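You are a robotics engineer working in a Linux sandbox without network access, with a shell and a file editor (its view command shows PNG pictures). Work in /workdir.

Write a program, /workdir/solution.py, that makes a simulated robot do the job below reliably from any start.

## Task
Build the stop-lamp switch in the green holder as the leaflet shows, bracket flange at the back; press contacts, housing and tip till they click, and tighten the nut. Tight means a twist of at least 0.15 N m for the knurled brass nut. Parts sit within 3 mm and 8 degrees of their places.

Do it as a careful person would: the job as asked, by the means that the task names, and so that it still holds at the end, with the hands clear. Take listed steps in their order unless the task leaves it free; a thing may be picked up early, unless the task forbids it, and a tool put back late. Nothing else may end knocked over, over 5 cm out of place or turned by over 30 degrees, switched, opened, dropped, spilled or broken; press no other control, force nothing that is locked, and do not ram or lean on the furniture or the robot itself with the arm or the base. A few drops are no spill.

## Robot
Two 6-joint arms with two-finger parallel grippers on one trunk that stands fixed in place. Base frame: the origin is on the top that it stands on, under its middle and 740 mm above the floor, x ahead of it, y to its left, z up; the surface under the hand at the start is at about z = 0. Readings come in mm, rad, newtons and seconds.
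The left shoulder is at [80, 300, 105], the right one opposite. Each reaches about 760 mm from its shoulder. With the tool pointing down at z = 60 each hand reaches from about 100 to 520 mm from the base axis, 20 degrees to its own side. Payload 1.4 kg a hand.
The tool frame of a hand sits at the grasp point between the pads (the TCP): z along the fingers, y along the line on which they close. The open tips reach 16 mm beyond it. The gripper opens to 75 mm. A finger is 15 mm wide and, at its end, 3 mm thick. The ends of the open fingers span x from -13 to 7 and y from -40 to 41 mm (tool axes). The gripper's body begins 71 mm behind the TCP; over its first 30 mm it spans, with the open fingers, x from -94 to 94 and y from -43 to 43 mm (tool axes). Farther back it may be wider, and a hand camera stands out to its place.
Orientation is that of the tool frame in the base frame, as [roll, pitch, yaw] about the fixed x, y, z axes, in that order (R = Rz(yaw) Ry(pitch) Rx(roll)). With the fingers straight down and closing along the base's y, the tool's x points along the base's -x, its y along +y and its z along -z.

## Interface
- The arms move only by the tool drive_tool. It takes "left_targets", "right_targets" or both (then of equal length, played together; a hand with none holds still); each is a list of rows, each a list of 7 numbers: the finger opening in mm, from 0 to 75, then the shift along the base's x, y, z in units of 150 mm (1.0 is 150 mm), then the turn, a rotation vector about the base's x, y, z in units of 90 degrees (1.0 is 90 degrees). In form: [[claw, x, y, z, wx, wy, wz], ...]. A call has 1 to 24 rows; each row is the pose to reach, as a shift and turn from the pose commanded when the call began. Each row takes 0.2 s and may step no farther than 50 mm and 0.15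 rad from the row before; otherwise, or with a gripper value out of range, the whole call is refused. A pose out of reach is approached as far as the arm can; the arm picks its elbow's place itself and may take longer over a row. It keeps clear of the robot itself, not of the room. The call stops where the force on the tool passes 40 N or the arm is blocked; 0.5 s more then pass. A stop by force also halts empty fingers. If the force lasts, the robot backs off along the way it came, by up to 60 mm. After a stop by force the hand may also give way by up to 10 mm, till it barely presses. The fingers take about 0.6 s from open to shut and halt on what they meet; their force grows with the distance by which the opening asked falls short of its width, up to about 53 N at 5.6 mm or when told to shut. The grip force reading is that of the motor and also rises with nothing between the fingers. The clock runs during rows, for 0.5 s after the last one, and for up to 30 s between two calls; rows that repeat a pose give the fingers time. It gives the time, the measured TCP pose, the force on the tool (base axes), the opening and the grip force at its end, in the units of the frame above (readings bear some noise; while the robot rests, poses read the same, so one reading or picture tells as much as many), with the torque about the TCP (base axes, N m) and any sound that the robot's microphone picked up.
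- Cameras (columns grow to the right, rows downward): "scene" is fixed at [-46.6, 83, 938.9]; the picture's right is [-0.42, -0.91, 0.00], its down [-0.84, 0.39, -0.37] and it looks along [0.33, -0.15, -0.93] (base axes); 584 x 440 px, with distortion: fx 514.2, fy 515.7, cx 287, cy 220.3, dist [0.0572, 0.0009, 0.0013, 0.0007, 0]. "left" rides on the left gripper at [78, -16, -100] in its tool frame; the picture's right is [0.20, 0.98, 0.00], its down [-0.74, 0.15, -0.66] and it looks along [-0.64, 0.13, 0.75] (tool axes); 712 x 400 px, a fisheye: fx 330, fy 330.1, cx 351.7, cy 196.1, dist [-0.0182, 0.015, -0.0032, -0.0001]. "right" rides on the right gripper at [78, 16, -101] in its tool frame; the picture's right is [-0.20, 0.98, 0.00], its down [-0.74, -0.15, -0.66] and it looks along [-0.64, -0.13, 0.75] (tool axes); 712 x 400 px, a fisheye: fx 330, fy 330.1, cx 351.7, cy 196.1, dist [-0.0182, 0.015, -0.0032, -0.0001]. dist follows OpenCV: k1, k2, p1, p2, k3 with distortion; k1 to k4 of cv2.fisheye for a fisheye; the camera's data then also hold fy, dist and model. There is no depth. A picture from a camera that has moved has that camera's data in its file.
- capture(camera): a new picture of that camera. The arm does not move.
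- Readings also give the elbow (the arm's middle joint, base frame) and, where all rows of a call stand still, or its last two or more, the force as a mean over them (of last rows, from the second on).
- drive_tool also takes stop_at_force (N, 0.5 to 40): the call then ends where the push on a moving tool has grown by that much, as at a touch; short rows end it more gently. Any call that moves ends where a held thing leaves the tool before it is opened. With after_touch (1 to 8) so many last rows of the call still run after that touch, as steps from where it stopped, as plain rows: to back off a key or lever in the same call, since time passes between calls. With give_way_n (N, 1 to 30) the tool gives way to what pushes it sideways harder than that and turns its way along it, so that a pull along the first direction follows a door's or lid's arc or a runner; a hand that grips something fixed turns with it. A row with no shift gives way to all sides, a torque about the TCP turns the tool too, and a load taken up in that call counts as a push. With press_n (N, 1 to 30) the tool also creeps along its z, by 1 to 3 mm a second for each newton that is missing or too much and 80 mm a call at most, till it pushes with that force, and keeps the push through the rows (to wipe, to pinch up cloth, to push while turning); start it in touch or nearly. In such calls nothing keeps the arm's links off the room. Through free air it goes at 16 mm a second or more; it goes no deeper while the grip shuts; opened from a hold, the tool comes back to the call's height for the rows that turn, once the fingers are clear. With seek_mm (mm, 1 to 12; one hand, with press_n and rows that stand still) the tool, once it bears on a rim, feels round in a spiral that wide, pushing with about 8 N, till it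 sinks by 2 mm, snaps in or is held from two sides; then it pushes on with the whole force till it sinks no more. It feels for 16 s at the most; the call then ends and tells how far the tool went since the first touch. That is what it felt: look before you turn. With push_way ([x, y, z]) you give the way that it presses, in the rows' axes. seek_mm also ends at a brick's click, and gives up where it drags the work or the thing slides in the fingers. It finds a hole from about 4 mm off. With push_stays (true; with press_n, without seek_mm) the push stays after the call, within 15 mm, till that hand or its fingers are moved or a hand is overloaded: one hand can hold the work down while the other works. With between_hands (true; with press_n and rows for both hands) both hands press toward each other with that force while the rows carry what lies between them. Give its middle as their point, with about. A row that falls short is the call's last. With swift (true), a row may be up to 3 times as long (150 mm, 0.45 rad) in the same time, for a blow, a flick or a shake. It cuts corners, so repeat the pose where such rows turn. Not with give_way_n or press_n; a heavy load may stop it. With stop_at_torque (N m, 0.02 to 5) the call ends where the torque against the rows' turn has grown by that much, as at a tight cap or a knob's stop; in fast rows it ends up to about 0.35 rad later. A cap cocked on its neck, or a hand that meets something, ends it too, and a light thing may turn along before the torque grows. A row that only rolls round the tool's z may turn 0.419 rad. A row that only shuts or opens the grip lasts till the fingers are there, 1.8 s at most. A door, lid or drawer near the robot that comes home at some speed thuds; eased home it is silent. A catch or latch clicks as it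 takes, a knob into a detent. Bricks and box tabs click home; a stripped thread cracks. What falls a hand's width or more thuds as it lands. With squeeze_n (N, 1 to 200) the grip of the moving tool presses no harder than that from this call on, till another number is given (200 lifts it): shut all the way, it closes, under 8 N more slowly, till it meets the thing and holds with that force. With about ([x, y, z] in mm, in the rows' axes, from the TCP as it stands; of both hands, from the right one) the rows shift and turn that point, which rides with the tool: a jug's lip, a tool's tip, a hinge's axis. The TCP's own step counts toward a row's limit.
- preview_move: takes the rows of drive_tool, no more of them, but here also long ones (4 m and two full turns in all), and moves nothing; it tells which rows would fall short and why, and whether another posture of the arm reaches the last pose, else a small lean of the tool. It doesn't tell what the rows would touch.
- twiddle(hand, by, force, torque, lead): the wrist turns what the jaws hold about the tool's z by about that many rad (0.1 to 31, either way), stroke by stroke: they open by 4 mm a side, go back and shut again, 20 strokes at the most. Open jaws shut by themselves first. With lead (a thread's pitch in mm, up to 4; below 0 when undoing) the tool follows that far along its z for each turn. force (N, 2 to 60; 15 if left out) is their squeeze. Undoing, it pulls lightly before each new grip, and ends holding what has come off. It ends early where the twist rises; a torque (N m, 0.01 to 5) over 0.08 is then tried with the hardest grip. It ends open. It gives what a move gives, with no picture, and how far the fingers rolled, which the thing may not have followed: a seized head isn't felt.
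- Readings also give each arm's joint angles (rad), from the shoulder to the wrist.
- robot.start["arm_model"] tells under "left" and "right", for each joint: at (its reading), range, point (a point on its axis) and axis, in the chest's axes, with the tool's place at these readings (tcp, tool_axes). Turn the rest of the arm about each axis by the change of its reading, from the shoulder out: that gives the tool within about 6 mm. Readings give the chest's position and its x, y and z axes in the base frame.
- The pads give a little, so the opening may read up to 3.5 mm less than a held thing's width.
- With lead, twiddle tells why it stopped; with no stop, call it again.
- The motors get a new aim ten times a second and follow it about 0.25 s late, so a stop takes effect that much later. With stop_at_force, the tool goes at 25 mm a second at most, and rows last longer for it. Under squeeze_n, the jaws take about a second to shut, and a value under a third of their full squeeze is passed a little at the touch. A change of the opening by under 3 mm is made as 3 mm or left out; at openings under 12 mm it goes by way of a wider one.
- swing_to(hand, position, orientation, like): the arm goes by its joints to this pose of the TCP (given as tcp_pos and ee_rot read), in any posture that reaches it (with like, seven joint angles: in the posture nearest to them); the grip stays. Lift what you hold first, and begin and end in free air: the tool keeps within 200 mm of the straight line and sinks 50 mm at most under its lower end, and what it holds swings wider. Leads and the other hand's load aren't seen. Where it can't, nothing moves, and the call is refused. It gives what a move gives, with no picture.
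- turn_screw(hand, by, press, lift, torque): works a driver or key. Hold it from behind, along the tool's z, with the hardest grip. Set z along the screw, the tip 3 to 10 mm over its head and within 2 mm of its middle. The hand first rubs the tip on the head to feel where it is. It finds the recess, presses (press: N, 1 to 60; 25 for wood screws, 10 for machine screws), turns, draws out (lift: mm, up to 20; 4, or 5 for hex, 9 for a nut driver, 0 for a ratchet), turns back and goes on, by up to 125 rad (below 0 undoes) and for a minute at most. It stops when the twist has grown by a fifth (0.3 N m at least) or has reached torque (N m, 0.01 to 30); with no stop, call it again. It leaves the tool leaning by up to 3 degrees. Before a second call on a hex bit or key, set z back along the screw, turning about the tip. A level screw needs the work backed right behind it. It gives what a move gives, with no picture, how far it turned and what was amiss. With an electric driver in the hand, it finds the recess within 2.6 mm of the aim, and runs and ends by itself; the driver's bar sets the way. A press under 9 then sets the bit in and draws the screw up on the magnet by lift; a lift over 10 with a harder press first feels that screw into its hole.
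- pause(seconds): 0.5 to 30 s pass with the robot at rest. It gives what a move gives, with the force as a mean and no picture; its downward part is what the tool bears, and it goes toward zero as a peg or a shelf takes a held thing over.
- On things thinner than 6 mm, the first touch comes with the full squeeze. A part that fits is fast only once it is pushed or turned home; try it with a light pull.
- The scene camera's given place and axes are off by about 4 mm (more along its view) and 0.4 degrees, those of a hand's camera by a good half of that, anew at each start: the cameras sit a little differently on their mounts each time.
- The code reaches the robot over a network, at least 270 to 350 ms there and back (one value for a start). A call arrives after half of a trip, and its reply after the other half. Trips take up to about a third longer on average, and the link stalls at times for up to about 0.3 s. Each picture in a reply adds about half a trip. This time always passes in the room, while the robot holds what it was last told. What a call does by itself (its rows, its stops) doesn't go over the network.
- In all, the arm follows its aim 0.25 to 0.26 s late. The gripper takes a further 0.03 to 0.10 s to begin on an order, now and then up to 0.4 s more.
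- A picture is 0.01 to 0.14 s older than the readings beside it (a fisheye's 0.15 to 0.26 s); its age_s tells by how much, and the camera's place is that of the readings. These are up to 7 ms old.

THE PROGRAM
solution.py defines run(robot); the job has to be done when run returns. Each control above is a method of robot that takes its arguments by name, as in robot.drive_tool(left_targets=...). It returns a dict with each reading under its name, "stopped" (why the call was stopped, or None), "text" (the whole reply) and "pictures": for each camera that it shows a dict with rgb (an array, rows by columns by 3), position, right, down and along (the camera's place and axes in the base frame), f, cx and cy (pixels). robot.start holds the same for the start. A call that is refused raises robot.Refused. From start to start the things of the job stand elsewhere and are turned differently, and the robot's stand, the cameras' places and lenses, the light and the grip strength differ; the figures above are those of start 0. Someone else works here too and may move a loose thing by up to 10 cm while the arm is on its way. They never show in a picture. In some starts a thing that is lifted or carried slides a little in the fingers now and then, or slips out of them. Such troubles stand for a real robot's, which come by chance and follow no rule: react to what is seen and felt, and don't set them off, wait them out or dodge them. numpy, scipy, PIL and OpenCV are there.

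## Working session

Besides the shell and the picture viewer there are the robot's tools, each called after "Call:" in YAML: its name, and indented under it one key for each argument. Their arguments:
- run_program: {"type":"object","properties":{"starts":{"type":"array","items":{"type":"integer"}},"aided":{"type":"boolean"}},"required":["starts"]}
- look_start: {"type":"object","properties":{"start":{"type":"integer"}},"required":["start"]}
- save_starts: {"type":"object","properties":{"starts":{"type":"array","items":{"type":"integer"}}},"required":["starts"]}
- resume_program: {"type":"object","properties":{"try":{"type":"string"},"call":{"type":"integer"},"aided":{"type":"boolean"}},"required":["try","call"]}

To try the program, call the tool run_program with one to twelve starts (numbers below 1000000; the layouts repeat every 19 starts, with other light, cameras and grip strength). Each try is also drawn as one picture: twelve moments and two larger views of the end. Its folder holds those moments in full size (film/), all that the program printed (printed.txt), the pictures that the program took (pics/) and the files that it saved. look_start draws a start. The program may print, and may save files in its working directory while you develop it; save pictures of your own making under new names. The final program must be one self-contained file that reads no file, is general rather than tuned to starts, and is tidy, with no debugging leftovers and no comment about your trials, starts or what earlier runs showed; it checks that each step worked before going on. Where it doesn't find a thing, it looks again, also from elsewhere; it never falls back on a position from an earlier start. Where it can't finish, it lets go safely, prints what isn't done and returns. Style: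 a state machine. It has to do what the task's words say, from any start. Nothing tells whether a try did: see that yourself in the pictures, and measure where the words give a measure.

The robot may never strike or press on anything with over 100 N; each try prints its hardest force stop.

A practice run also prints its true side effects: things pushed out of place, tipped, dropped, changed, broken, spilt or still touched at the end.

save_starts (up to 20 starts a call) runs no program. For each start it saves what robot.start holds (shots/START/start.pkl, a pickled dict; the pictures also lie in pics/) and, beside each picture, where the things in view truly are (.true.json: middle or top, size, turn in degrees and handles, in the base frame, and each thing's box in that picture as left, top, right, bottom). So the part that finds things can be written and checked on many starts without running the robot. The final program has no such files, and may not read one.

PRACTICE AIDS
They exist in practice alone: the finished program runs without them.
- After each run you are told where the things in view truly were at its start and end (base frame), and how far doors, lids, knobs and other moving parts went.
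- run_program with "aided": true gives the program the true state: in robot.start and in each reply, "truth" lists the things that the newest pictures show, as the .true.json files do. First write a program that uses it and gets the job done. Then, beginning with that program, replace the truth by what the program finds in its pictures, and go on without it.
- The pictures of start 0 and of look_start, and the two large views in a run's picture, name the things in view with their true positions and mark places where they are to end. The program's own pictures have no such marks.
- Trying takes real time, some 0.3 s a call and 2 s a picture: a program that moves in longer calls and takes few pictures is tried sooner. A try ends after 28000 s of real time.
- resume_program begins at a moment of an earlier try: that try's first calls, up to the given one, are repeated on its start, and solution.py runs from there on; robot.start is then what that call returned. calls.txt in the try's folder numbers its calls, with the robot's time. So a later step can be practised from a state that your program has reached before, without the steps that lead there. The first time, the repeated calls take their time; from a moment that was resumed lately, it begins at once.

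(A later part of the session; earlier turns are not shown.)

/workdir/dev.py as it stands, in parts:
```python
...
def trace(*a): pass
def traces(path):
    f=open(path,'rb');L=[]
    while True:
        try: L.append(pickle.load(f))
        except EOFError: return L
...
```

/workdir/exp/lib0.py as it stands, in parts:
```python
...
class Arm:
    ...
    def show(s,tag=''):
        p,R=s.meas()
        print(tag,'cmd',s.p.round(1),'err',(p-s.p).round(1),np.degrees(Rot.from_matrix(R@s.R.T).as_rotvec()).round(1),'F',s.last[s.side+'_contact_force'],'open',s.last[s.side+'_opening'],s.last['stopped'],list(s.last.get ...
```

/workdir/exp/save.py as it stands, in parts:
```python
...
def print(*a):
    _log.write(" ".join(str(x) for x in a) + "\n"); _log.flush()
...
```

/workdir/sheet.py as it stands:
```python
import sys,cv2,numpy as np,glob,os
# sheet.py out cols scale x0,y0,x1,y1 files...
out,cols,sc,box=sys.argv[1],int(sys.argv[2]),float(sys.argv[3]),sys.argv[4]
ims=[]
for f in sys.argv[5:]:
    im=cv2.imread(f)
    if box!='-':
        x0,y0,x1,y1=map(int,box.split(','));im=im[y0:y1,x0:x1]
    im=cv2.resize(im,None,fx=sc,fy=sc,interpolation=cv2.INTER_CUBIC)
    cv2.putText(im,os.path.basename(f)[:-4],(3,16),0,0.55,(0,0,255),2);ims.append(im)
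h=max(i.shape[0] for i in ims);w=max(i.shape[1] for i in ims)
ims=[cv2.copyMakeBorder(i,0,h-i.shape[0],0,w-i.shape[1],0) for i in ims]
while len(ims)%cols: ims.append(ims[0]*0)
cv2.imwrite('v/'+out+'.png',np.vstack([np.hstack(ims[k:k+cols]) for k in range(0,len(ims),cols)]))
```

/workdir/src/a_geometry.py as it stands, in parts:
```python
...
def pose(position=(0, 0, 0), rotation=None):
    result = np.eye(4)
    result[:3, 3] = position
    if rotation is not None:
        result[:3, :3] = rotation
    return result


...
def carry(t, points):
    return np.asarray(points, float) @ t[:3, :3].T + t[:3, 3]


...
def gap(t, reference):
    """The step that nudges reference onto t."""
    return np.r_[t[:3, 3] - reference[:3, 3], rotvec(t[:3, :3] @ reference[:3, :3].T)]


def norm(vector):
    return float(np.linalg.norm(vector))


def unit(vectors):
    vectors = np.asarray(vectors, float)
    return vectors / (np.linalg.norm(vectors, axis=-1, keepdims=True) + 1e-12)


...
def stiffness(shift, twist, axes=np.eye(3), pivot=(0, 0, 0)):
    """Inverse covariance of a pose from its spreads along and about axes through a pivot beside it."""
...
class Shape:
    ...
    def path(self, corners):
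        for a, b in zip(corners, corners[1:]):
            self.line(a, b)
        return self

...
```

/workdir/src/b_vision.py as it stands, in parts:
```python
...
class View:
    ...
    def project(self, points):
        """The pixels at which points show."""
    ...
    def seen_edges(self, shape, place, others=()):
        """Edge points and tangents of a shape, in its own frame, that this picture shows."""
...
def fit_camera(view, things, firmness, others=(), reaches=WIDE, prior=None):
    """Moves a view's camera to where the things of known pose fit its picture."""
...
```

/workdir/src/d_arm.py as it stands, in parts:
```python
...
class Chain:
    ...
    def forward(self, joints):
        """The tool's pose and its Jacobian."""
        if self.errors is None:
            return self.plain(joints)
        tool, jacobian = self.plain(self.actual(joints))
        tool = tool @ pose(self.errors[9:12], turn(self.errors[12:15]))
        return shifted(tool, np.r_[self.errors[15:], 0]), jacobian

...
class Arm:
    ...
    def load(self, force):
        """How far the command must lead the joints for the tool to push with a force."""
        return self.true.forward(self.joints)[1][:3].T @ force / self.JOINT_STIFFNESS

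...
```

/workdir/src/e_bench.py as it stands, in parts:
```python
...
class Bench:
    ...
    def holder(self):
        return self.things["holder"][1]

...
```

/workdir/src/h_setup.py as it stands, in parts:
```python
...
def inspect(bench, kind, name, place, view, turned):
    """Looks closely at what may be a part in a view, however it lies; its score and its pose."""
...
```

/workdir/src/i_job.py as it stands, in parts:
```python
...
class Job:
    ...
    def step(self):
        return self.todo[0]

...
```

```bash
cd /workdir && sed -n 60,222p src/g_plan.py; sed -n 128,160p src/c_models.py
```

```text
    __slots__ = "attitude grip place taking site arm cost doubt checked opening drop".split()

    def __init__(self, attitude, grip, place, taking, cost, doubt):
        self.attitude, self.grip, self.place, self.taking = attitude, grip, place, taking
        self.site, self.arm = attitude[:2]
        self.cost = cost + (grip.cost if taking else self.site.toll)
        self.doubt, self.checked, self.opening, self.drop = doubt, False, grip.width + 8, 0.0

    @property
    def tool(self):
        return self.place @ self.grip.pose

    @property
    def twin(self):
        return inverse(self.site.place) @ self.place

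    def check(self, bench):
        """Adds what tight room costs; infinite where the hand doesn't fit."""
        site, tool = self.site, self.tool
        self.checked, plain, self.cost = True, self.cost, np.inf
        body = bench.hand_room(self.arm, tool, site.lift, site.name, site.margin)
        if body < site.margin:
            return
        shunned = sum(norm(gap(other, tool) * [1, 1, 1, 25, 25, 25]) < 14 for other in bench.shunned)
        self.cost = plain + 2.5 * shunned ** 2 + 0.15 * max(0, 15 - body) + self.fit_fingers(bench)

    def fit_fingers(self, bench):
        """Chooses the opening and the drop; gives what the lack of room round the fingers costs."""
        site, width, skip = self.site, self.grip.width, (self.site.name,)
        if self.taking and bench.finger_gap(self.tool, width + 1.5, things=[(site.kind.shape, self.place)]) < 0:
            return np.inf
        flat = np.ptp(carry(self.place, site.kind.corners)[:, 2]) < 3
        spares, best = (9, 6, 4.5) if self.taking or site.tips_to else (5, 3.6), np.inf
        drops = np.linspace(0, site.drop, 4) if site.drop and not self.taking else [0]
        for spare, drop in itertools.product(spares, drops):
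            extra = 0.25 * (spares[0] - spare) + 0.2 * drop
            if extra >= best:
                continue
            tool = shifted(self.tool, drop * Z)
            near = min(bench.finger_gap(tool, opening, skip) for opening in (width, width + spare))
            if near < (-0.3 if flat else 0.4):
                continue
            aside = min(bench.finger_gap(shifted(tool, lift * Z), width + spare, skip) for lift in (3, 8, 16))
            tips = np.vstack([carry(tool @ place, FINGER.skin(7)) for place in finger_places(width + spare)])
            unknown = bench.floor.distance(tips).min()
            extra += 0.4 * max(0, 1.5 - near) + 0.6 * max(0, 4 - aside) + 0.5 * max(0, 5 - unknown)
            if aside > 0.4 and unknown > -3 and extra < best:
                best, self.opening, self.drop = extra, width + spare, drop
        return best


def cheapest_chain(bench, holds, start, seat):
    """About the cheapest chain of holds from a site, or from a hand's grip, to the seat; and its cost.

    Holds are checked only as a chain needs them. One that disappoints casts doubt on those of its attitude.
    """
    nodes, attitudes = {seat: 0, start: 1}, {}
    links = [(hold.site.tips_to or hold.site, (hold.arm, hold.grip))[::1 if hold.taking else -1] for hold in holds]
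    tails, heads = np.int32([[nodes.setdefault(node, len(nodes)) for node in link] for link in links]).reshape(-1, 2).T
    groups = np.array([attitudes.setdefault(hold.attitude, len(attitudes)) for hold in holds])
    unchecked = np.array([not hold.checked for hold in holds])
    costs = np.array([hold.cost + hold.doubt * (not hold.checked) for hold in holds])
    for checks in range(900):
        weights, ahead = costs + unchecked * (0.4 + 0.012 * checks), np.r_[0, np.full(len(nodes) - 1, np.inf)]
        for _ in range(8):
            np.minimum.at(ahead, tails, weights + ahead[heads])
        if np.isinf(ahead[1]):
            break
        chain = []
        while not chain or heads[chain[-1]]:
            node = heads[chain[-1]] if chain else 1
            chain.append(np.where(tails == node, weights + ahead[heads], np.inf).argmin())
        if not unchecked[chain].any():
            return [holds[index] for index in chain], costs[chain].sum()
        for index in chain[-1:] + chain:
            if unchecked[index]:
                holds[index].check(bench)
                surprise = holds[index].cost - costs[index]
                costs[index], unchecked[index] = holds[index].cost, False
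                costs[unchecked & (groups == groups[index])] += np.clip(0.3 * surprise, 0, 0.7)
                if np.isinf(surprise):
                    break
    return None, np.inf


def spot_cost(bench, name, kind, arm, spot):
    """How poor a place on the table is for a hand to leave a part for the right hand."""
    radius = norm((spot - bench.right.base)[:2])
    room = bench.room(np.array([spot + 3 * Z]), (name,), 110) - kind.size / 2
    stretch = max(0, norm((spot - arm.base)[:2]) - 380)
    tight = 3 * max(0, 45 - room) + 0.7 * max(0, 90 - room) + 1000 * (room < 15)
    return tight + 0.6 * abs(radius - 255) + stretch + 0.15 * norm(spot - bench.holder[:3, 3])


def free_spots(bench, name, kind, arm):
    """Yields bare places on the table, well apart, where this hand may leave a part for the right hand."""
    spots = sorted((np.array([x, y, 0.0]) for x in range(120, 420, 12) for y in range(-400, 200, 12)),
                   key=functools.partial(spot_cost, bench, name, kind, arm))
    while spots:
        yield spots[0]
        spots = [spot for spot in spots if norm(spot - spots[0]) > 85]


def stopovers(bench, seat, arm):
    """Yields groups of sites where a part may be left on its way, the likeliest first.

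    A sheet may also lie on the rack with its head over the edge, where a hand can lean farther.
    """
    name, kind = seat.name, seat.kind
    rests = [rest for rest in kind.rests if kind.steadiness(rest) > 0.41]
    if kind.shape.sheets and "rack" in bench.things:
        rack, head = bench.things["rack"][1], heading(rests[0][:3, 2])
        edges = [(side * 11, y, np.pi * (side < 0)) for side in (-1, 1) for y in (-40, -20, 0, 20, 40)]
        edges += [(0, side * 52.4, side * np.pi / 2) for side in (-1, 1)]
        places = [rack @ pose((x, y, RACK.high[2]), turn(Z * (yaw - head))) @ rests[0] for x, y, yaw in edges]
        yield [Site(name, kind, place, 30, margin=6) for place in places
               if bench.distance(carry(place, kind.shape.skin(2)) + 5 * Z, (name,)) > 4]
    for spot in itertools.islice(free_spots(bench, name, kind, arm), 5):
        frames = [(rest, pose(spot, turn(Z * yaw))) for rest in rests for yaw in kind.yaws(rest)[::2]]
        sites = [Site(name, kind, frame @ rest, 30, drop=1.0, margin=6) for rest, frame in frames]
        yield sites
        yield [Site(name, kind, frame @ tilted, 30, drop=5.0, margin=6, tips_to=site)
               for site, (rest, frame) in zip(sites, frames) for tilted in kind.tilts(rest)]


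def best_way(bench, seat, source=None, arm=None, grip=None, toll=0.0):
    """The holds that bring a part to its seat, from a site or from a hand's grip; or None.

    Stopovers are added till the way is cheap enough. The toll is for keeping the grip to the end.
    """
    grips, arms = seat.kind.grips, (bench.right, bench.left)
    firm = [grip for grip in grips if grip.cost < FERRY_COST]
    takes = [hold for hand in arms if source for hold in source.holds(bench, hand, grips, [True])]
    if source:
        start, arm = source, arms[bool(source.place[1, 3] > bench.holder[1, 3] + 60)]
        holds = seat.holds(bench, bench.right, firm, [False]) + takes
    else:
        start, holds = (arm, grip), seat.holds(bench, arm, [grip], [False]) if arm is bench.right else []
        for hold in holds:
            hold.cost += toll
    way, cost = cheapest_chain(bench, holds, start, seat)
    if cost > STOPOVER_COST + 3 and not source:
        holds += seat.holds(bench, bench.right, firm, [False])
    for count, sites in enumerate(stopovers(bench, seat, arm) if cost > STOPOVER_COST + 3 else ()):
        for site, hand in itertools.product(sites, arms):
            if norm((site.place[:3, 3] - hand.base)[:2]) < 500:
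                holds += site.holds(bench, hand, grips, [False] if site.tips_to else [True, False])
                holds += site.holds(bench, hand, [grip], [False]) if hand is arm and not source else []
        way, cost = min((way, cost), cheapest_chain(bench, holds, start, seat), key=lambda found: found[1])
        if cost < 14 + 9 * count or len(holds) > 250000 or (source and all(np.isinf(hold.cost) for hold in takes)):
            break
    note("way", round(cost, 1), len(holds), sum(h.checked for h in holds), *[show_hold(bench, hold) for hold in way or []])  # dev
    return way


def way_to_shove(bench, name, kind):
    """An arm, a pose of its shut fingers beside a part and a shift that pushes the part to a better place; or None."""
    place = bench.things[name][1]
    skin, centre = carry(place, kind.shape.skin(3)) + Z, carry(place, kind.centre)
    level, hemmed = bench.support(centre), min(0.5, bench.distance(skin, (name,)) - 1)
    shifts = [length * turn(Z * angle) @ X for angle in np.arange(0, 360, 22.5) * DEG for length in (25, 45)]
    shifts = [shift for shift in shifts


def nut_shape():
    return Shape(1.2).cone(23.9, 23.9, 0, 8.8, "yellow").ring(11.7, 8.8)


def tip_shape():
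    shape = Shape(1).cone(13.2, 13.2, 0, 10.5, "red", rims=(0,))
    return shape.cone(13.2, 11.2, 10.5, 11.6, "red", rims=(1,)).marks().ring(8.3, 0)


class Grip:
    """A pose of the tool in a part's frame, and the part's width between the fingers."""

    def __init__(self, place, width, cost=0.0):
        self.pose, self.width, self.cost = place, width, cost

    def near(self, other):
        return (norm(carry(self.pose, TIP * Z) - carry(other.pose, TIP * Z)) < 3
                and angle_between(self.pose[:3, 2], other.pose[:3, 2]) < 7 * DEG)


def pinch(axis, point, pitch, depth):
    """The pose of a tool that closes along an axis, with its tips some depth beyond a point."""
    along = turn(axis * pitch) @ (-Y if axis is Z else -Z)
    axes = np.c_[np.cross(axis, along), axis, along]
    return pose(point + (depth - TIP) * along - 0.8 * axes[:, 0], axes)


def skim(axis, point, pitch, up, thickness):
    """A pinch on a flat thing, with the fingers' lowest corner down on the surface that it lies on."""
    tool = pinch(axis, point, pitch, 0)
    outline = carry(tool, FINGER_OUTLINE)
```

```bash
cd /workdir && grep -E "weigh 2" runs/039_start71/log.txt | tail -11 | cut -c1-100; awk '/\[32[0-9]\]/{p=1} p' runs/039_start79/log.txt | grep -E "weigh 2|moves|stall|carry" | cut -c1-200 | head -24; python3 - <<'EOF'
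from dev import *
import inspect
print(inspect.getsource(traces))
EOF
```

```text
[324] weigh 2 0.43 0.4 69 (0.3 0.1 -0.3 | -0.2 0.5 0.0) 7.6
[324] weigh 2 0.77 0.63 53 (3.1 0.7 -5.3 | -1.2 -1.1 0.0) 7.6
[347] weigh 2 0.36 0.42 63 (-0.1 -0.0 0.1 | -0.3 -0.9 -0.0) 7.4
[347] weigh 2 0.71 0.68 50 (2.9 0.5 -5.0 | -0.4 0.2 0.2) 7.4
[374] weigh 2 0.48 0.47 61 (0.7 0.2 -1.7 | -0.8 -3.3 -0.0) 7.4
[374] weigh 2 0.48 0.5 61 (1.3 0.3 -2.9 | -0.8 -4.9 0.1) 7.4
[374] weigh 2 0.59 0.64 65 (2.3 0.6 -4.8 | -0.8 -6.4 0.2) 7.4
[398] weigh 2 0.46 0.46 49 (1.7 0.4 -2.5 | -1.0 4.3 -0.0) 7.4
[398] weigh 2 0.73 0.59 48 (2.5 0.5 -4.5 | -1.3 -5.1 -0.1) 7.4
[445] weigh 2 0.77 0.61 64 (0.3 0.1 -0.9 | 0.1 -1.4 0.1) 7.6
[449] weigh 2 0.72 0.84 58 (0.1 0.0 -0.1 | 0.4 0.1 0.1) 7.6
[320] moves 6:-0.7,0.8,-0.0 4:-1.1,-0.4,-0.7 3:-0.6,-0.2,-0.2 1:0.7,-0.4,-0.5 0:0.1,-0.2,0.6(7N) -1:0.1,0.1,1.7(11N)
[334] carry {right <0.5 -0.0 29.0 t0 y180> c1.4 lean0 cl-180 w8 o13 d4.5 tip[ 0.  -0.8  9.2]}
[338] weigh 2 0.58 0.59 59 (0.5 0.0 -0.7 | -0.2 -0.2 0.0) 7.9
[339] moves 48:-1.2,2.0,0.4
[342] moves 43:0.1,-0.2,-0.9
[342] weigh 2 0.68 0.51 59 (1.1 0.1 -1.6 | 0.3 0.0 0.2) 7.9
[348] moves 42:0.1,0.7,-0.2 41:-0.7,-1.0,-1.3 40:-0.5,0.4,-0.8 39:-0.3,-0.1,-0.2 38:-0.4,-0.1,0.5 36:-0.4,-0.1,1.5(4N)
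[348] stall 0 -0.8
[351] moves 43:0.3,0.2,1.1
[351] weigh 2 0.79 0.65 59 (1.4 0.4 -1.9 | 0.0 0.5 0.5) 7.9
[356] moves 42:-0.4,-0.4,0.4 41:-0.9,-0.9,-1.4 40:0.9,0.2,0.2 39:0.3,0.6,0.6 38:0.0,0.4,1.3(6N)
[356] stall 0 0.0
[359] moves 43:0.2,0.9,0.5
[359] weigh 2 0.84 0.61 58 (-0.1 0.0 -0.2 | -0.4 -0.8 -0.0) 7.9
[364] moves 42:0.0,-1.2,-0.5 41:0.0,-0.7,-0.1 40:-0.5,-0.3,-0.3(7N) 39:0.0,-0.8,0.6(6N) 38:-0.1,-0.8,1.5(8N)
[364] stall 0 0.2
[367] moves 43:0.3,1.0,0.2
[367] weigh 2 0.89 0.63 58 (-0.0 -0.0 -0.1 | 0.4 -0.6 0.1) 7.9
[371] moves 42:0.7,-0.4,0.6 41:0.9,0.1,-0.4(4N) 40:0.4,0.0,0.6 39:0.5,-0.2,1.4(5N)
[371] stall 0 1.2
[374] moves 43:-0.8,0.8,-0.3
[374] weigh 2 0.85 0.54 42 (-0.0 -0.0 0.2 | -0.3 0.4 -0.1) 7.9
[378] moves 41:-0.7,-0.1,-0.4 39:-0.5,-0.1,0.3 38:-0.2,-0.8,0.3(6N) 37:0.2,-1.0,1.1(8N)
[378] stall 0 -0.3
def traces(path):
    f=open(path,'rb');L=[]
    while True:
        try: L.append(pickle.load(f))
        except EOFError: return L
```

```bash
cd /workdir && cat dev.py | head -60; sed -n 1,40p src/f_find.py | grep -n "" | head -5; grep -n "def locate_fixture" -A32 src/f_find.py; grep -n "def fit_camera" -A16 src/b_vision.py; sed -n 208,240p src/b_vision.py
```

```text
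import glob,pickle,json,sys,time
for f in sorted(glob.glob('/workdir/src/*.py'))+['/workdir/exp/devtail.py']: exec(compile(open(f).read(),f,'exec'))
from tools import grid
Dev.logname='/dev/stdout';Dev.snaps=False
def note(*a): print(*a)
def truth(n):
    T={}
    for f in glob.glob(f'/workdir/shots/{n%19}/pics/*.true.json'):
        for t in json.load(open(f))['things']: T[t['name'].split()[-1] if 'switch plunger' not in t['name'] else 'x']=t
    return T
def trace(*a): pass
def traces(path):
    f=open(path,'rb');L=[]
    while True:
        try: L.append(pickle.load(f))
        except EOFError: return L
def plot(series,w=1200,h=190,step=5):
    im=np.full((h,w,3),255,np.uint8);lo=min(np.min(s) for s,_ in series);hi=max(np.max(s) for s,_ in series)
    Y=lambda v:h-6-(v-lo)/(hi-lo+1e-9)*(h-12)
    for g in np.arange(np.ceil(lo/step)*step,hi,step): cv2.line(im,(0,int(Y(g))),(w,int(Y(g))),(200,200,200) if g else (120,120,120),1)
    for s,c in series:
        P=np.int32(np.c_[np.linspace(6,w-6,len(s)),Y(np.array(s))]*8);cv2.polylines(im,[P],False,c,1,cv2.LINE_AA,3)
        for p in P: cv2.circle(im,tuple(map(int,p)),14,c,-1,cv2.LINE_AA,3)
    im[-1]=0;return im
def bundle(make, p0, obs, free_pose=(0.6,0.01), it=6, reaches=(3,2.5,2,1.6,1.6,1.6), sd=1.0):
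    """obs: list of (views, place, others); fits params of make(params)->Shape (same point count not needed)."""
    p=np.array(p0,float); places=[o[1] for o in obs]
    for reach in reaches:
        S=make(p); rows=[];rhs=[];n=len(p);N=n+6*len(obs)
        D=[]
        for k in range(n):
            q=p.copy();q[k]+=0.01;D.append(make(q))
        ag=[]
        for j,(views,_,others) in enumerate(obs):
            T=places[j]
            for v in views:
                eye=carry(inverse(T),v.eye);P,Tn=S.edges(eye)
                dP=[]
                for Sk in D:
                    Pk=Sk.edges(eye)[0]
                    if len(Pk)!=len(P): Pk=Pk[cKDTree(Pk).query(P)[1]];dd=(Pk-P)/0.01;dd[np.linalg.norm(dd,axis=1)>2]=0
                    else: dd=(Pk-P)/0.01
                    dP.append(dd)
                keep=~S.hides(P,eye)&v.shows(v.project(carry(T,P)))&~v.hidden(carry(T,P),others)
                if keep.sum()<4: continue
                w,off,wt,sl,cl=edge_terms(v,T,P[keep],Tn[keep],reach)
                R=np.zeros((len(w),N))
                for k in range(n): R[:,k]=((dP[k][keep]@T[:3,:3].T)*sl).sum(1)
                R[:,n+6*j:n+6*j+6]=np.c_[sl,np.cross(w-T[:3,3],sl)]
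                s=np.sqrt(wt)/0.6;rows.append(R*s[:,None]);rhs.append(off*s);ag.append(np.mean(cl*(np.abs(off)<.8)))
        A=np.vstack(rows);b=np.concatenate(rhs);H=A.T@A;g=A.T@b
        H[:n,:n]+=np.eye(n)/sd**2;g[:n]-=(p-p0)/sd**2
        for j in range(len(obs)):
            F=free_pose if isinstance(free_pose,np.ndarray) else stiffness(*free_pose);s=slice(n+6*j,n+6*j+6);H[s,s]+=F;g[s]-=F@gap(places[j],obs[j][1])
        x=np.linalg.solve(H,g);p=p+x[:n];places=[nudged(T,x[n+6*j:n+6*j+6]) for j,T in enumerate(places)]
    print('params',p.round(2),'\n    sd',np.sqrt(np.diag(np.linalg.inv(H))[:n]).round(2),'agree %.2f'%np.mean(ag))
    return p,places
class Stub:
    start=None; Refused=Exception
def fingers_on(v,fing,c,half,size=450):
1:
2:
3:# ---------------------------------------------------------------------------- finding things
4:
5:def lying_flat(shift, yaw):
292:def locate_fixture(bench, views, name):
293-    """The pose of the rack or the stand that best fits all pictures of it, or None."""
294-    kind, fits = KINDS[name], []
295-    for score, place in sorted(candidates(bench, views, kind, name, [pose()], [0.0]), key=lambda f: -f[0])[:4]:
296-        if score > 0.5:
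297-            place = pose(place[:3, 3] * [1, 1, 0], turn(Z * heading(place[:3, 0])))
298-            near = [view for view in views if view.registered and view_merit(view, kind, place[:3, 3]) > 0.4]
299-            if near:
300-                clearest = max(near, key=lambda view: view_merit(view, kind, place[:3, 3]))
301-                place = Finder(bench, clearest, kind, name, carry(place, kind.centre), 9).slide(place)[1]
302-                fits.append(fit_thing(near, kind.shape, place, lying_flat(4, 0.05), bench.near(place[:3, 3], 150)))
303-    note("fixture", name, [(round(f.agreement, 2), f.count, show_pose(bench, f.pose)) for f in fits])  # dev
304-    fit = max(fits, key=lambda f: f.agreement, default=None)
305-    return fit.pose if fit is not None and fit.agreement > 0.45 else None
306-
307-
308-def locate(bench, views, kind, name, rests):
309-    """The (score, pose) pairs that the pictures offer for a part, the best first."""
310-    twins = [place[:3, 3] for key, (shape, place) in bench.things.items() if key != name and shape is kind.shape]
311-
312-    def ranked(found):
313-        return sorted((f for f in found if f[0] > 0 and all(norm(f[1][:3, 3] - twin) > 8 for twin in twins)),
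314-                      key=lambda f: -f[0])
315-
316-    found = ranked(at_home(bench, views, kind, name, home) for home in homes(bench, kind))
317-    if not found or found[0][0] < 0.62:
318-        found = ranked(found + candidates(bench, views, kind, name, rests))
319-    note("locate", name, len(found), [(round(s, 2), show_pose(bench, p)) for s, p in found[:3]])  # dev
320-    return found
238:def fit_camera(view, things, firmness, others=(), reaches=WIDE, prior=None):
239-    """Moves a view's camera to where the things of known pose fit its picture."""
240-    seen = []
241-
242-    def gather(place, reach, afresh):
243-        view.pose = place
244-        if afresh:
245-            seen[:] = [(at, view.seen_edges(shape, at, [t for t in things if t[1] is not at]
246-                                            + list(others))) for shape, at in things]
247-        terms = [edge_terms(view, at, *edges, reach) for at, edges in seen if len(edges[0]) > 3]
248-        return [(world, offsets, weights, -slopes, clear)
249-                for world, offsets, weights, slopes, clear in terms]
250-
251-    fit = solve_pose(view.pose, view.pose if prior is None else prior, firmness, gather, reaches)
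252-    view.pose = fit.pose
253-    return fit
254-

def solve_pose(start, prior, firmness, gather, reaches):
    """Gauss-Newton steps on the edge terms that gather(pose, reach, afresh) yields."""
    place, information, agreement, count = start, np.zeros((6, 6)), 0.0, 0
    for index, reach in enumerate(reaches):
        terms = gather(place, reach, index % 2 == 0)
        if not terms:
            break
        world, offsets, weights, slopes, clear = (np.concatenate(t) for t in zip(*terms))
        rows = np.c_[slopes, np.cross(world - place[:3, 3], slopes)]
        scale = 1 / (EDGE_NOISE * max(1, reach / 2)) ** 2
        information = scale * (rows.T * weights) @ rows
        pull = scale * (rows.T * weights) @ offsets - firmness @ gap(place, prior)
        place = nudged(place, np.linalg.solve(information + firmness, pull))
        agreement, count = float(np.mean(clear * (np.abs(offsets) < 0.8))), len(offsets)
    return Fit(place, information, agreement, count)


def fit_thing(views, shape, start, firmness, others=(), reaches=WIDE, prior=None):
    """The pose of a shape in pictures whose cameras' poses are known."""
    seen = []

    def gather(place, reach, afresh):
        if afresh:
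            seen[:] = [(view, view.seen_edges(shape, place, others)) for view in views]
        return [edge_terms(view, place, *edges, reach) for view, edges in seen if len(edges[0]) > 3]

    return solve_pose(start, start if prior is None else prior, firmness, gather, reaches)


def fit_camera(view, things, firmness, others=(), reaches=WIDE, prior=None):
    """Moves a view's camera to where the things of known pose fit its picture."""
    seen = []
```

```bash
cd /workdir && cat > t.py <<'EOF'
from dev import *
ims=[]
for f in ['039_start71/snap/0263_spring_take','039_start71/snap/0267_spring_take','039_start71/snap/0437_spring_take','039_start79/snap/0296_spring_take']:
    d=load('runs/'+f+'.pkl'); v=d['views'][0]; th=d['things']
    im=v.rgb[...,::-1].copy()
    cnt={}
    for n in ('holder','rack','stand'):
        s,t=th[n]; p,_=v.seen_edges(s,t,[x for k,x in th.items() if k not in('holder','rack','stand')]); cnt[n]=len(p)
        for u in v.project(carry(t,p)): cv2.circle(im,(int(u[0]*8),int(u[1]*8)),4,(0,0,255),-1,cv2.LINE_AA,3)
    print(f,cnt,[show(gap(th[n][1],pose())) for n in ('holder','rack','stand')], 'spring',d['part'][1][:3,3])
    ims.append(im)
cv2.imwrite('v/a.png',np.vstack([np.hstack(ims[:2]),np.hstack(ims[2:])]))
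EOF
python3 t.py; grep -E "fixture" runs/039_start*/log.txt | cut -c1-200
```

```text
039_start71/snap/0263_spring_take {'holder': 502, 'rack': 327, 'stand': 82} ['(311.0 -75.1 0.0 | -0.0 -0.0 -0.3)', '(256.5 59.4 -0.1 | 0.0 -0.0 -0.2)', '(255.7 -209.6 -0.0 | 0.0 0.0 -0.2)'] spring [144.89 -63.77  -0.13]
039_start71/snap/0267_spring_take {'holder': 89, 'rack': 296, 'stand': 0} ['(311.0 -75.1 0.0 | -0.0 -0.0 -0.3)', '(256.5 59.4 -0.1 | 0.0 -0.0 -0.2)', '(255.7 -209.6 -0.0 | 0.0 0.0 -0.2)'] spring [144.85 -64.13  -0.27]
039_start71/snap/0437_spring_take {'holder': 391, 'rack': 0, 'stand': 295} ['(311.0 -75.1 0.0 | -0.0 -0.0 -0.3)', '(256.5 59.4 -0.1 | 0.0 -0.0 -0.2)', '(255.7 -209.6 -0.0 | 0.0 0.0 -0.2)'] spring [146.38 -63.73  -0.55]
039_start79/snap/0296_spring_take {'holder': 51, 'rack': 289, 'stand': 0} ['(317.9 -73.5 0.0 | -0.0 -0.0 0.5)', '(261.6 60.0 -0.0 | 0.0 0.0 0.5)', '(264.4 -208.5 -0.0 | 0.1 0.0 0.5)'] spring [144.26 -66.71   0.25]
runs/039_start69/log.txt:[68] fixture rack [(0.64, 3147, '<-55.1 134.1 -0.1 t0 y-0>'), (0.67, 3550, '<-55.1 134.1 -0.1 t0 y-0>'), (0.49, 3535, '<-54.8 -134.2 -0.0 t0 y0>'), (0.5, 3935, '<-54.8 -134.1 
runs/039_start69/log.txt:[68] fixture stand [(0.88, 4335, '<-54.7 -134.8 -0.1 t0 y-0>'), (0.88, 4335, '<-54.7 -134.9 -0.1 t0 y-0>'), (0.88, 3882, '<-54.7 -134.8 -0.1 t0 y-0>')]
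runs/039_start71/log.txt:[68] fixture rack [(0.69, 3888, '<-55.2 134.4 -0.1 t0 y0>'), (0.69, 3587, '<-55.2 134.3 -0.1 t0 y0>'), (0.43, 3325, '<-54.6 -134.1 0.0 t0 y0>'), (0.39, 3324, '<-54.6 -131.4 0.
runs/039_start71/log.txt:[68] fixture stand [(0.75, 3596, '<-54.7 -134.6 -0.0 t0 y0>'), (0.75, 3596, '<-54.7 -134.6 -0.0 t0 y0>'), (0.75, 3560, '<-54.7 -134.7 -0.0 t0 y0>')]
runs/039_start77/log.txt:[68] fixture rack [(0.69, 3501, '<-55.1 134.2 -0.1 t0 y0>'), (0.68, 3501, '<-55.1 134.2 -0.1 t0 y0>'), (0.48, 3374, '<-54.7 -133.9 0.0 t0 y0>')]
runs/039_start77/log.txt:[68] fixture stand [(0.81, 4000, '<-54.7 -135.0 -0.0 t0 y0>'), (0.81, 3585, '<-54.7 -134.9 0.0 t0 y0>')]
runs/039_start79/log.txt:[68] fixture rack [(0.74, 3515, '<-55.2 134.0 -0.0 t0 y0>'), (0.49, 3715, '<-54.6 -134.0 -0.0 t0 y0>'), (0.5, 3362, '<-54.7 -133.9 -0.0 t0 y0>')]
runs/039_start79/log.txt:[68] fixture stand [(0.85, 3552, '<-54.7 -134.5 -0.0 t0 y0>'), (0.86, 3977, '<-54.7 -134.5 -0.0 t0 y0>')]
```

View /workdir/v/a.png

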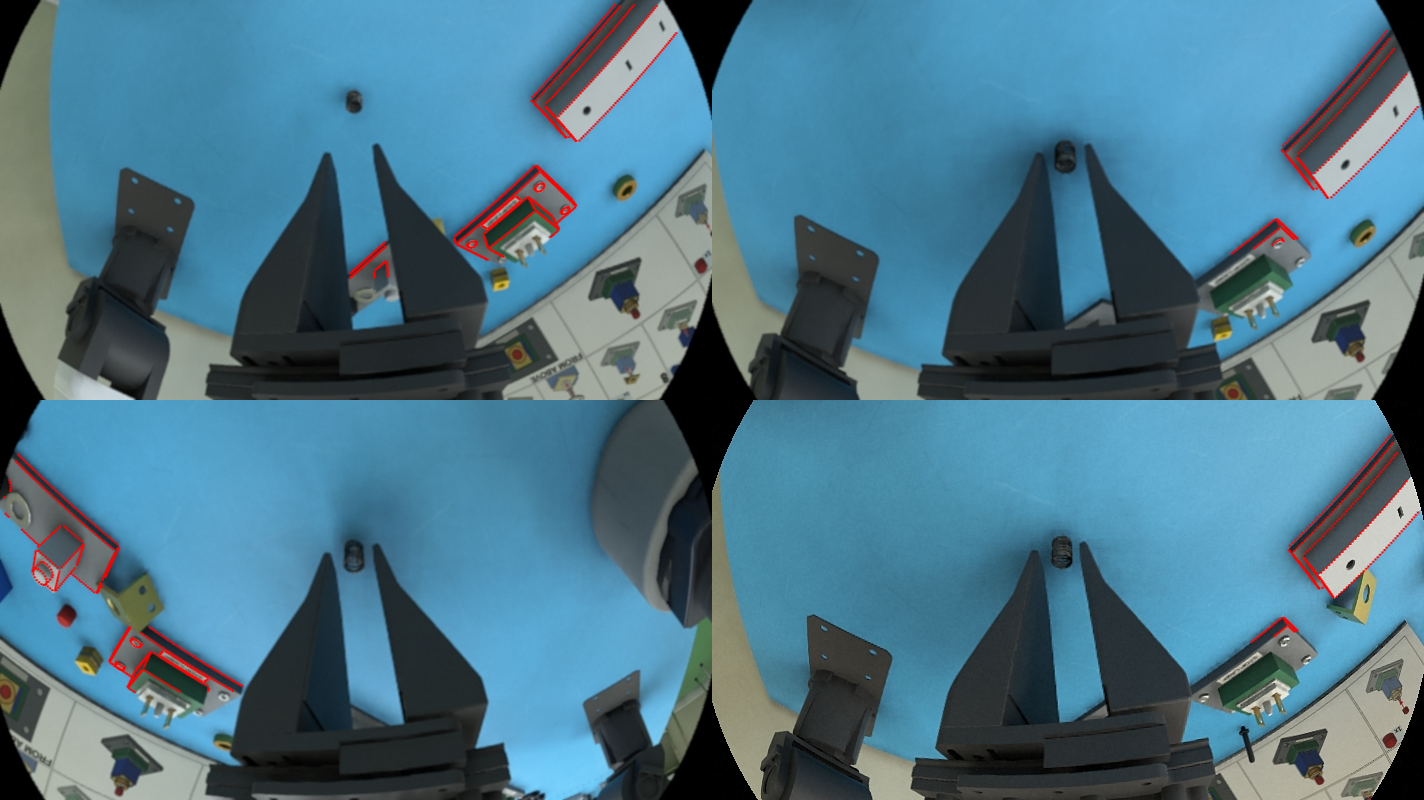

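```bash
cd /workdir && cat > t2.py <<'EOF'
from dev import *
import re,os
_n=note
def note(*a): pass
runs=sys.argv[1:]
for run in runs:
    snaps=sorted(glob.glob(f'runs/{run}/snap/*.pkl')); cks=sorted(glob.glob(f'runs/{run}/ck/*_take.pkl'))
    for i,f in enumerate(snaps):
        if not f.endswith('_grasp.pkl'): continue
        nxt=[g for g in snaps[i+1:i+4] if g.endswith(('_align.pkl','_insert.pkl'))]
        if not nxt or not snaps[i+1].endswith('_align.pkl'): continue
        if i+2<len(snaps) and snaps[i+2].endswith('_insert.pkl'): st=load(snaps[i+2])
        else: st=load(snaps[i+1])
        call=int(os.path.basename(f)[:4]); ck=[c for c in cks if int(os.path.basename(c)[:4])<call][-1]
        takes=[g for g in snaps[:i] if g.endswith('_take.pkl') and int(os.path.basename(g)[:4])>int(os.path.basename(ck)[:4])]
        job=load(ck,Stub)['job']; b=job.bench; arm=job.hold.arm; kind=job.step.kind
        if arm.side!='right': continue
        g=load(f); vg=g['views'][0]; dm=norm(carry(g['part'][1],kind.centre)-vg.eye); ds=norm(carry(st['part'][1],kind.centre)-st['views'][0].eye)
        e=dm-ds
        last=load(takes[-1]); v=last['views'][0]; c=carry(last['part'][1],kind.centre); 
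        # believed distance after sight (height put back)
        P0=v.pose.copy(); ray=P0[:3,:3].T@unit(c-v.eye); zc=carry(b.things[job.step.name][1],kind.centre)[2]
        d0=norm(c-v.eye)
        def dist(P): r=P[:3,:3]@ray; return (zc-P[2,3])/r[2]
        kin=arm.true.forward(v.joints)[0]@arm.mount
        out=[e, e+dist(P0)-d0, e+dist(kin)-d0]
        names=("holder","rack","stand"); fx=[b.things[n] for n in names if n in b.things]; oth=[t for n,t in b.things.items() if n not in names]
        for k in (1,2,4,8):
            v.pose=P0.copy(); fit=fit_camera(v,fx,stiffness(2/k,0.01/k),oth,prior=kin); out.append(e+dist(fit.pose)-d0)
        print(run[-2:],os.path.basename(f)[:-10].ljust(18),'at',(c[:2]-b.holder[:2,3]).round(), 'n',fit.count,'used %.1f reg %.1f kin %.1f | tempered'%tuple(out[:3]),np.array(out[3:]).round(1))
EOF
python3 t2.py 039_start69 039_start71 039_start77 039_start79
```

```text
69 0080_base          at [  95. -158.] n 680 used 1.5 reg 2.4 kin 0.7 | tempered [1.6 1.7 1.6 1.3]
69 0124_rightcontact  at [-55. 139.] n 265 used 1.1 reg 1.1 kin 2.9 | tempered [1.5 1.9 2.3 2.7]
69 0175_leftcontact   at [-56. 176.] n 199 used 2.0 reg 2.0 kin 3.3 | tempered [2.1 2.2 2.3 2.9]
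69 0219_spring        at [ 35. 151.] n 274 used 2.2 reg 2.4 kin 2.1 | tempered [2.3 1.9 1.8 2.5]
71 0080_base          at [-121.   60.] n 315 used 1.6 reg 2.9 kin 2.2 | tempered [2.8 2.4 2.2 2.1]
71 0126_rightcontact  at [-54. 140.] n 231 used 1.2 reg 1.2 kin 2.7 | tempered [1.4 1.6 1.9 2.4]
71 0176_leftcontact   at [-54. 177.] n 185 used 1.6 reg 1.5 kin 1.8 | tempered [1.5 1.4 1.7 1.7]
71 0218_spring        at [  -7. -158.] n 773 used 2.3 reg 2.3 kin 1.8 | tempered [2.7 2.8 2.8 2.6]
71 0249_spring        at [-167.   11.] n 395 used 3.7 reg 4.3 kin 1.6 | tempered [3.3 2.2 1.9 1.8]
71 0274_spring        at [-166.   11.] n 386 used 5.6 reg 5.6 kin 3.1 | tempered [4.8 3.6 3.2 3.3]
71 0298_spring        at [-167.   10.] n 389 used 5.9 reg 5.8 kin 3.1 | tempered [4.9 3.7 3.3 3.2]
71 0321_spring        at [-167.   10.] n 385 used 6.2 reg 6.4 kin 4.0 | tempered [5.5 4.4 3.9 3.8]
71 0344_spring        at [-166.   11.] n 396 used 5.8 reg 5.8 kin 3.4 | tempered [5.  3.9 3.5 3.5]
71 0371_spring        at [-166.   10.] n 383 used 5.7 reg 6.0 kin 3.6 | tempered [5.1 3.9 3.4 3.4]
71 0395_spring        at [-167.   11.] n 390 used 5.4 reg 5.8 kin 3.4 | tempered [4.9 3.9 3.7 3.9]
71 0442_spring        at [-165.   11.] n 692 used 1.1 reg 0.7 kin 3.8 | tempered [1.4 2.5 3.1 3.4]
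77 0079_base          at [44. 37.] n 1010 used -0.2 reg -0.2 kin 0.3 | tempered [-0.1 -0.   0.2  0.8]
77 0120_rightcontact  at [-56. 139.] n 275 used 0.5 reg 0.5 kin 2.9 | tempered [0.7 1.1 1.7 2.4]
77 0172_leftcontact   at [-56. 177.] n 201 used 1.4 reg 1.4 kin 2.4 | tempered [1.4 1.4 1.6 2.1]
77 0221_spring        at [ 38. 125.] n 542 used 2.9 reg 2.8 kin 1.3 | tempered [2.6 1.8 0.9 0.8]
79 0078_base          at [-131. -107.] n 596 used 0.7 reg 1.2 kin -0.4 | tempered [1.  0.5 0.1 0.2]
79 0125_rightcontact  at [-56. 143.] n 218 used 1.5 reg 1.5 kin 3.0 | tempered [1.7 1.9 2.4 2.9]
79 0172_leftcontact   at [-56. 181.] n 186 used 1.7 reg 1.8 kin 2.9 | tempered [1.7 1.9 2.5 2.9]
79 0274_spring        at [-175.   11.] n 262 used 2.2 reg 2.0 kin 2.9 | tempered [3.  3.  3.2 3.3]
79 0303_spring        at [-174.    7.] n 335 used 3.0 reg 3.5 kin 2.4 | tempered [3.4 3.1 2.8 2.7]
79 0334_spring        at [-173.    8.] n 339 used 2.8 reg 2.9 kin 2.2 | tempered [2.8 2.4 2.2 2. ]
```

```bash
cd /workdir && python3 - <<'EOF'
from dev import *
for t in traces('runs/039_start71/trace.pkl'):
    if 411<=t['call']<=418 or 391<=t['call']<=393:
        r=t['reply']; print(t['call'],t['state'],r['t'],r['right_tcp_pos'],r['right_contact_force'],r['right_opening'],r['right_gripper_force'],r.get('heard'))
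EOF
python3 sheet.py a 4 1 - runs/039_start71/snap/0412_spring*.jpg runs/039_start71/snap/0389_spring*.jpg runs/039_start71/snap/0395_spring*.jpg runs/039_start71/snap/0430_spring*.jpg
```

```text
391 take 737.8 [144.2, -58.0, 25.5] [-0.4, 0.5, -0.3] 17.5 0.1 None
392 grasp 740.4 [142.3, -59.0, 25.5] [-0.1, 1.2, -0.1] 7.4 43.0 None
393 grasp 741.8 [142.3, -58.9, 25.6] [0.7, 1.0, 0.2] 7.4 42.7 None
411 take 784.4 [148.0, -58.5, 25.3] [-0.9, 0.5, 1.7] 17.2 0.1 None
413 take 786.5 [147.6, -58.0, 25.6] [1.2, 1.9, 0.0] 17.2 0.1 None
414 take 787.7 [146.8, -60.2, 23.4] [0.7, -1.7, 0.6] 17.2 0.1 None
415 take 788.9 [148.0, -58.9, 24.8] [-1.3, -0.5, 0.0] 17.2 0.1 None
416 grasp 790.3 [148.9, -58.9, 26.6] [0.8, 2.1, -0.8] 7.6 16.1 None
417 recover 791.8 [148.7, -59.3, 26.4] [2.4, 2.1, 0.8] 17.7 0.1 None
418 recover 795.2 [147.8, -59.6, 73.2] [0.5, 1.0, -2.0] 17.7 0.2 None
```

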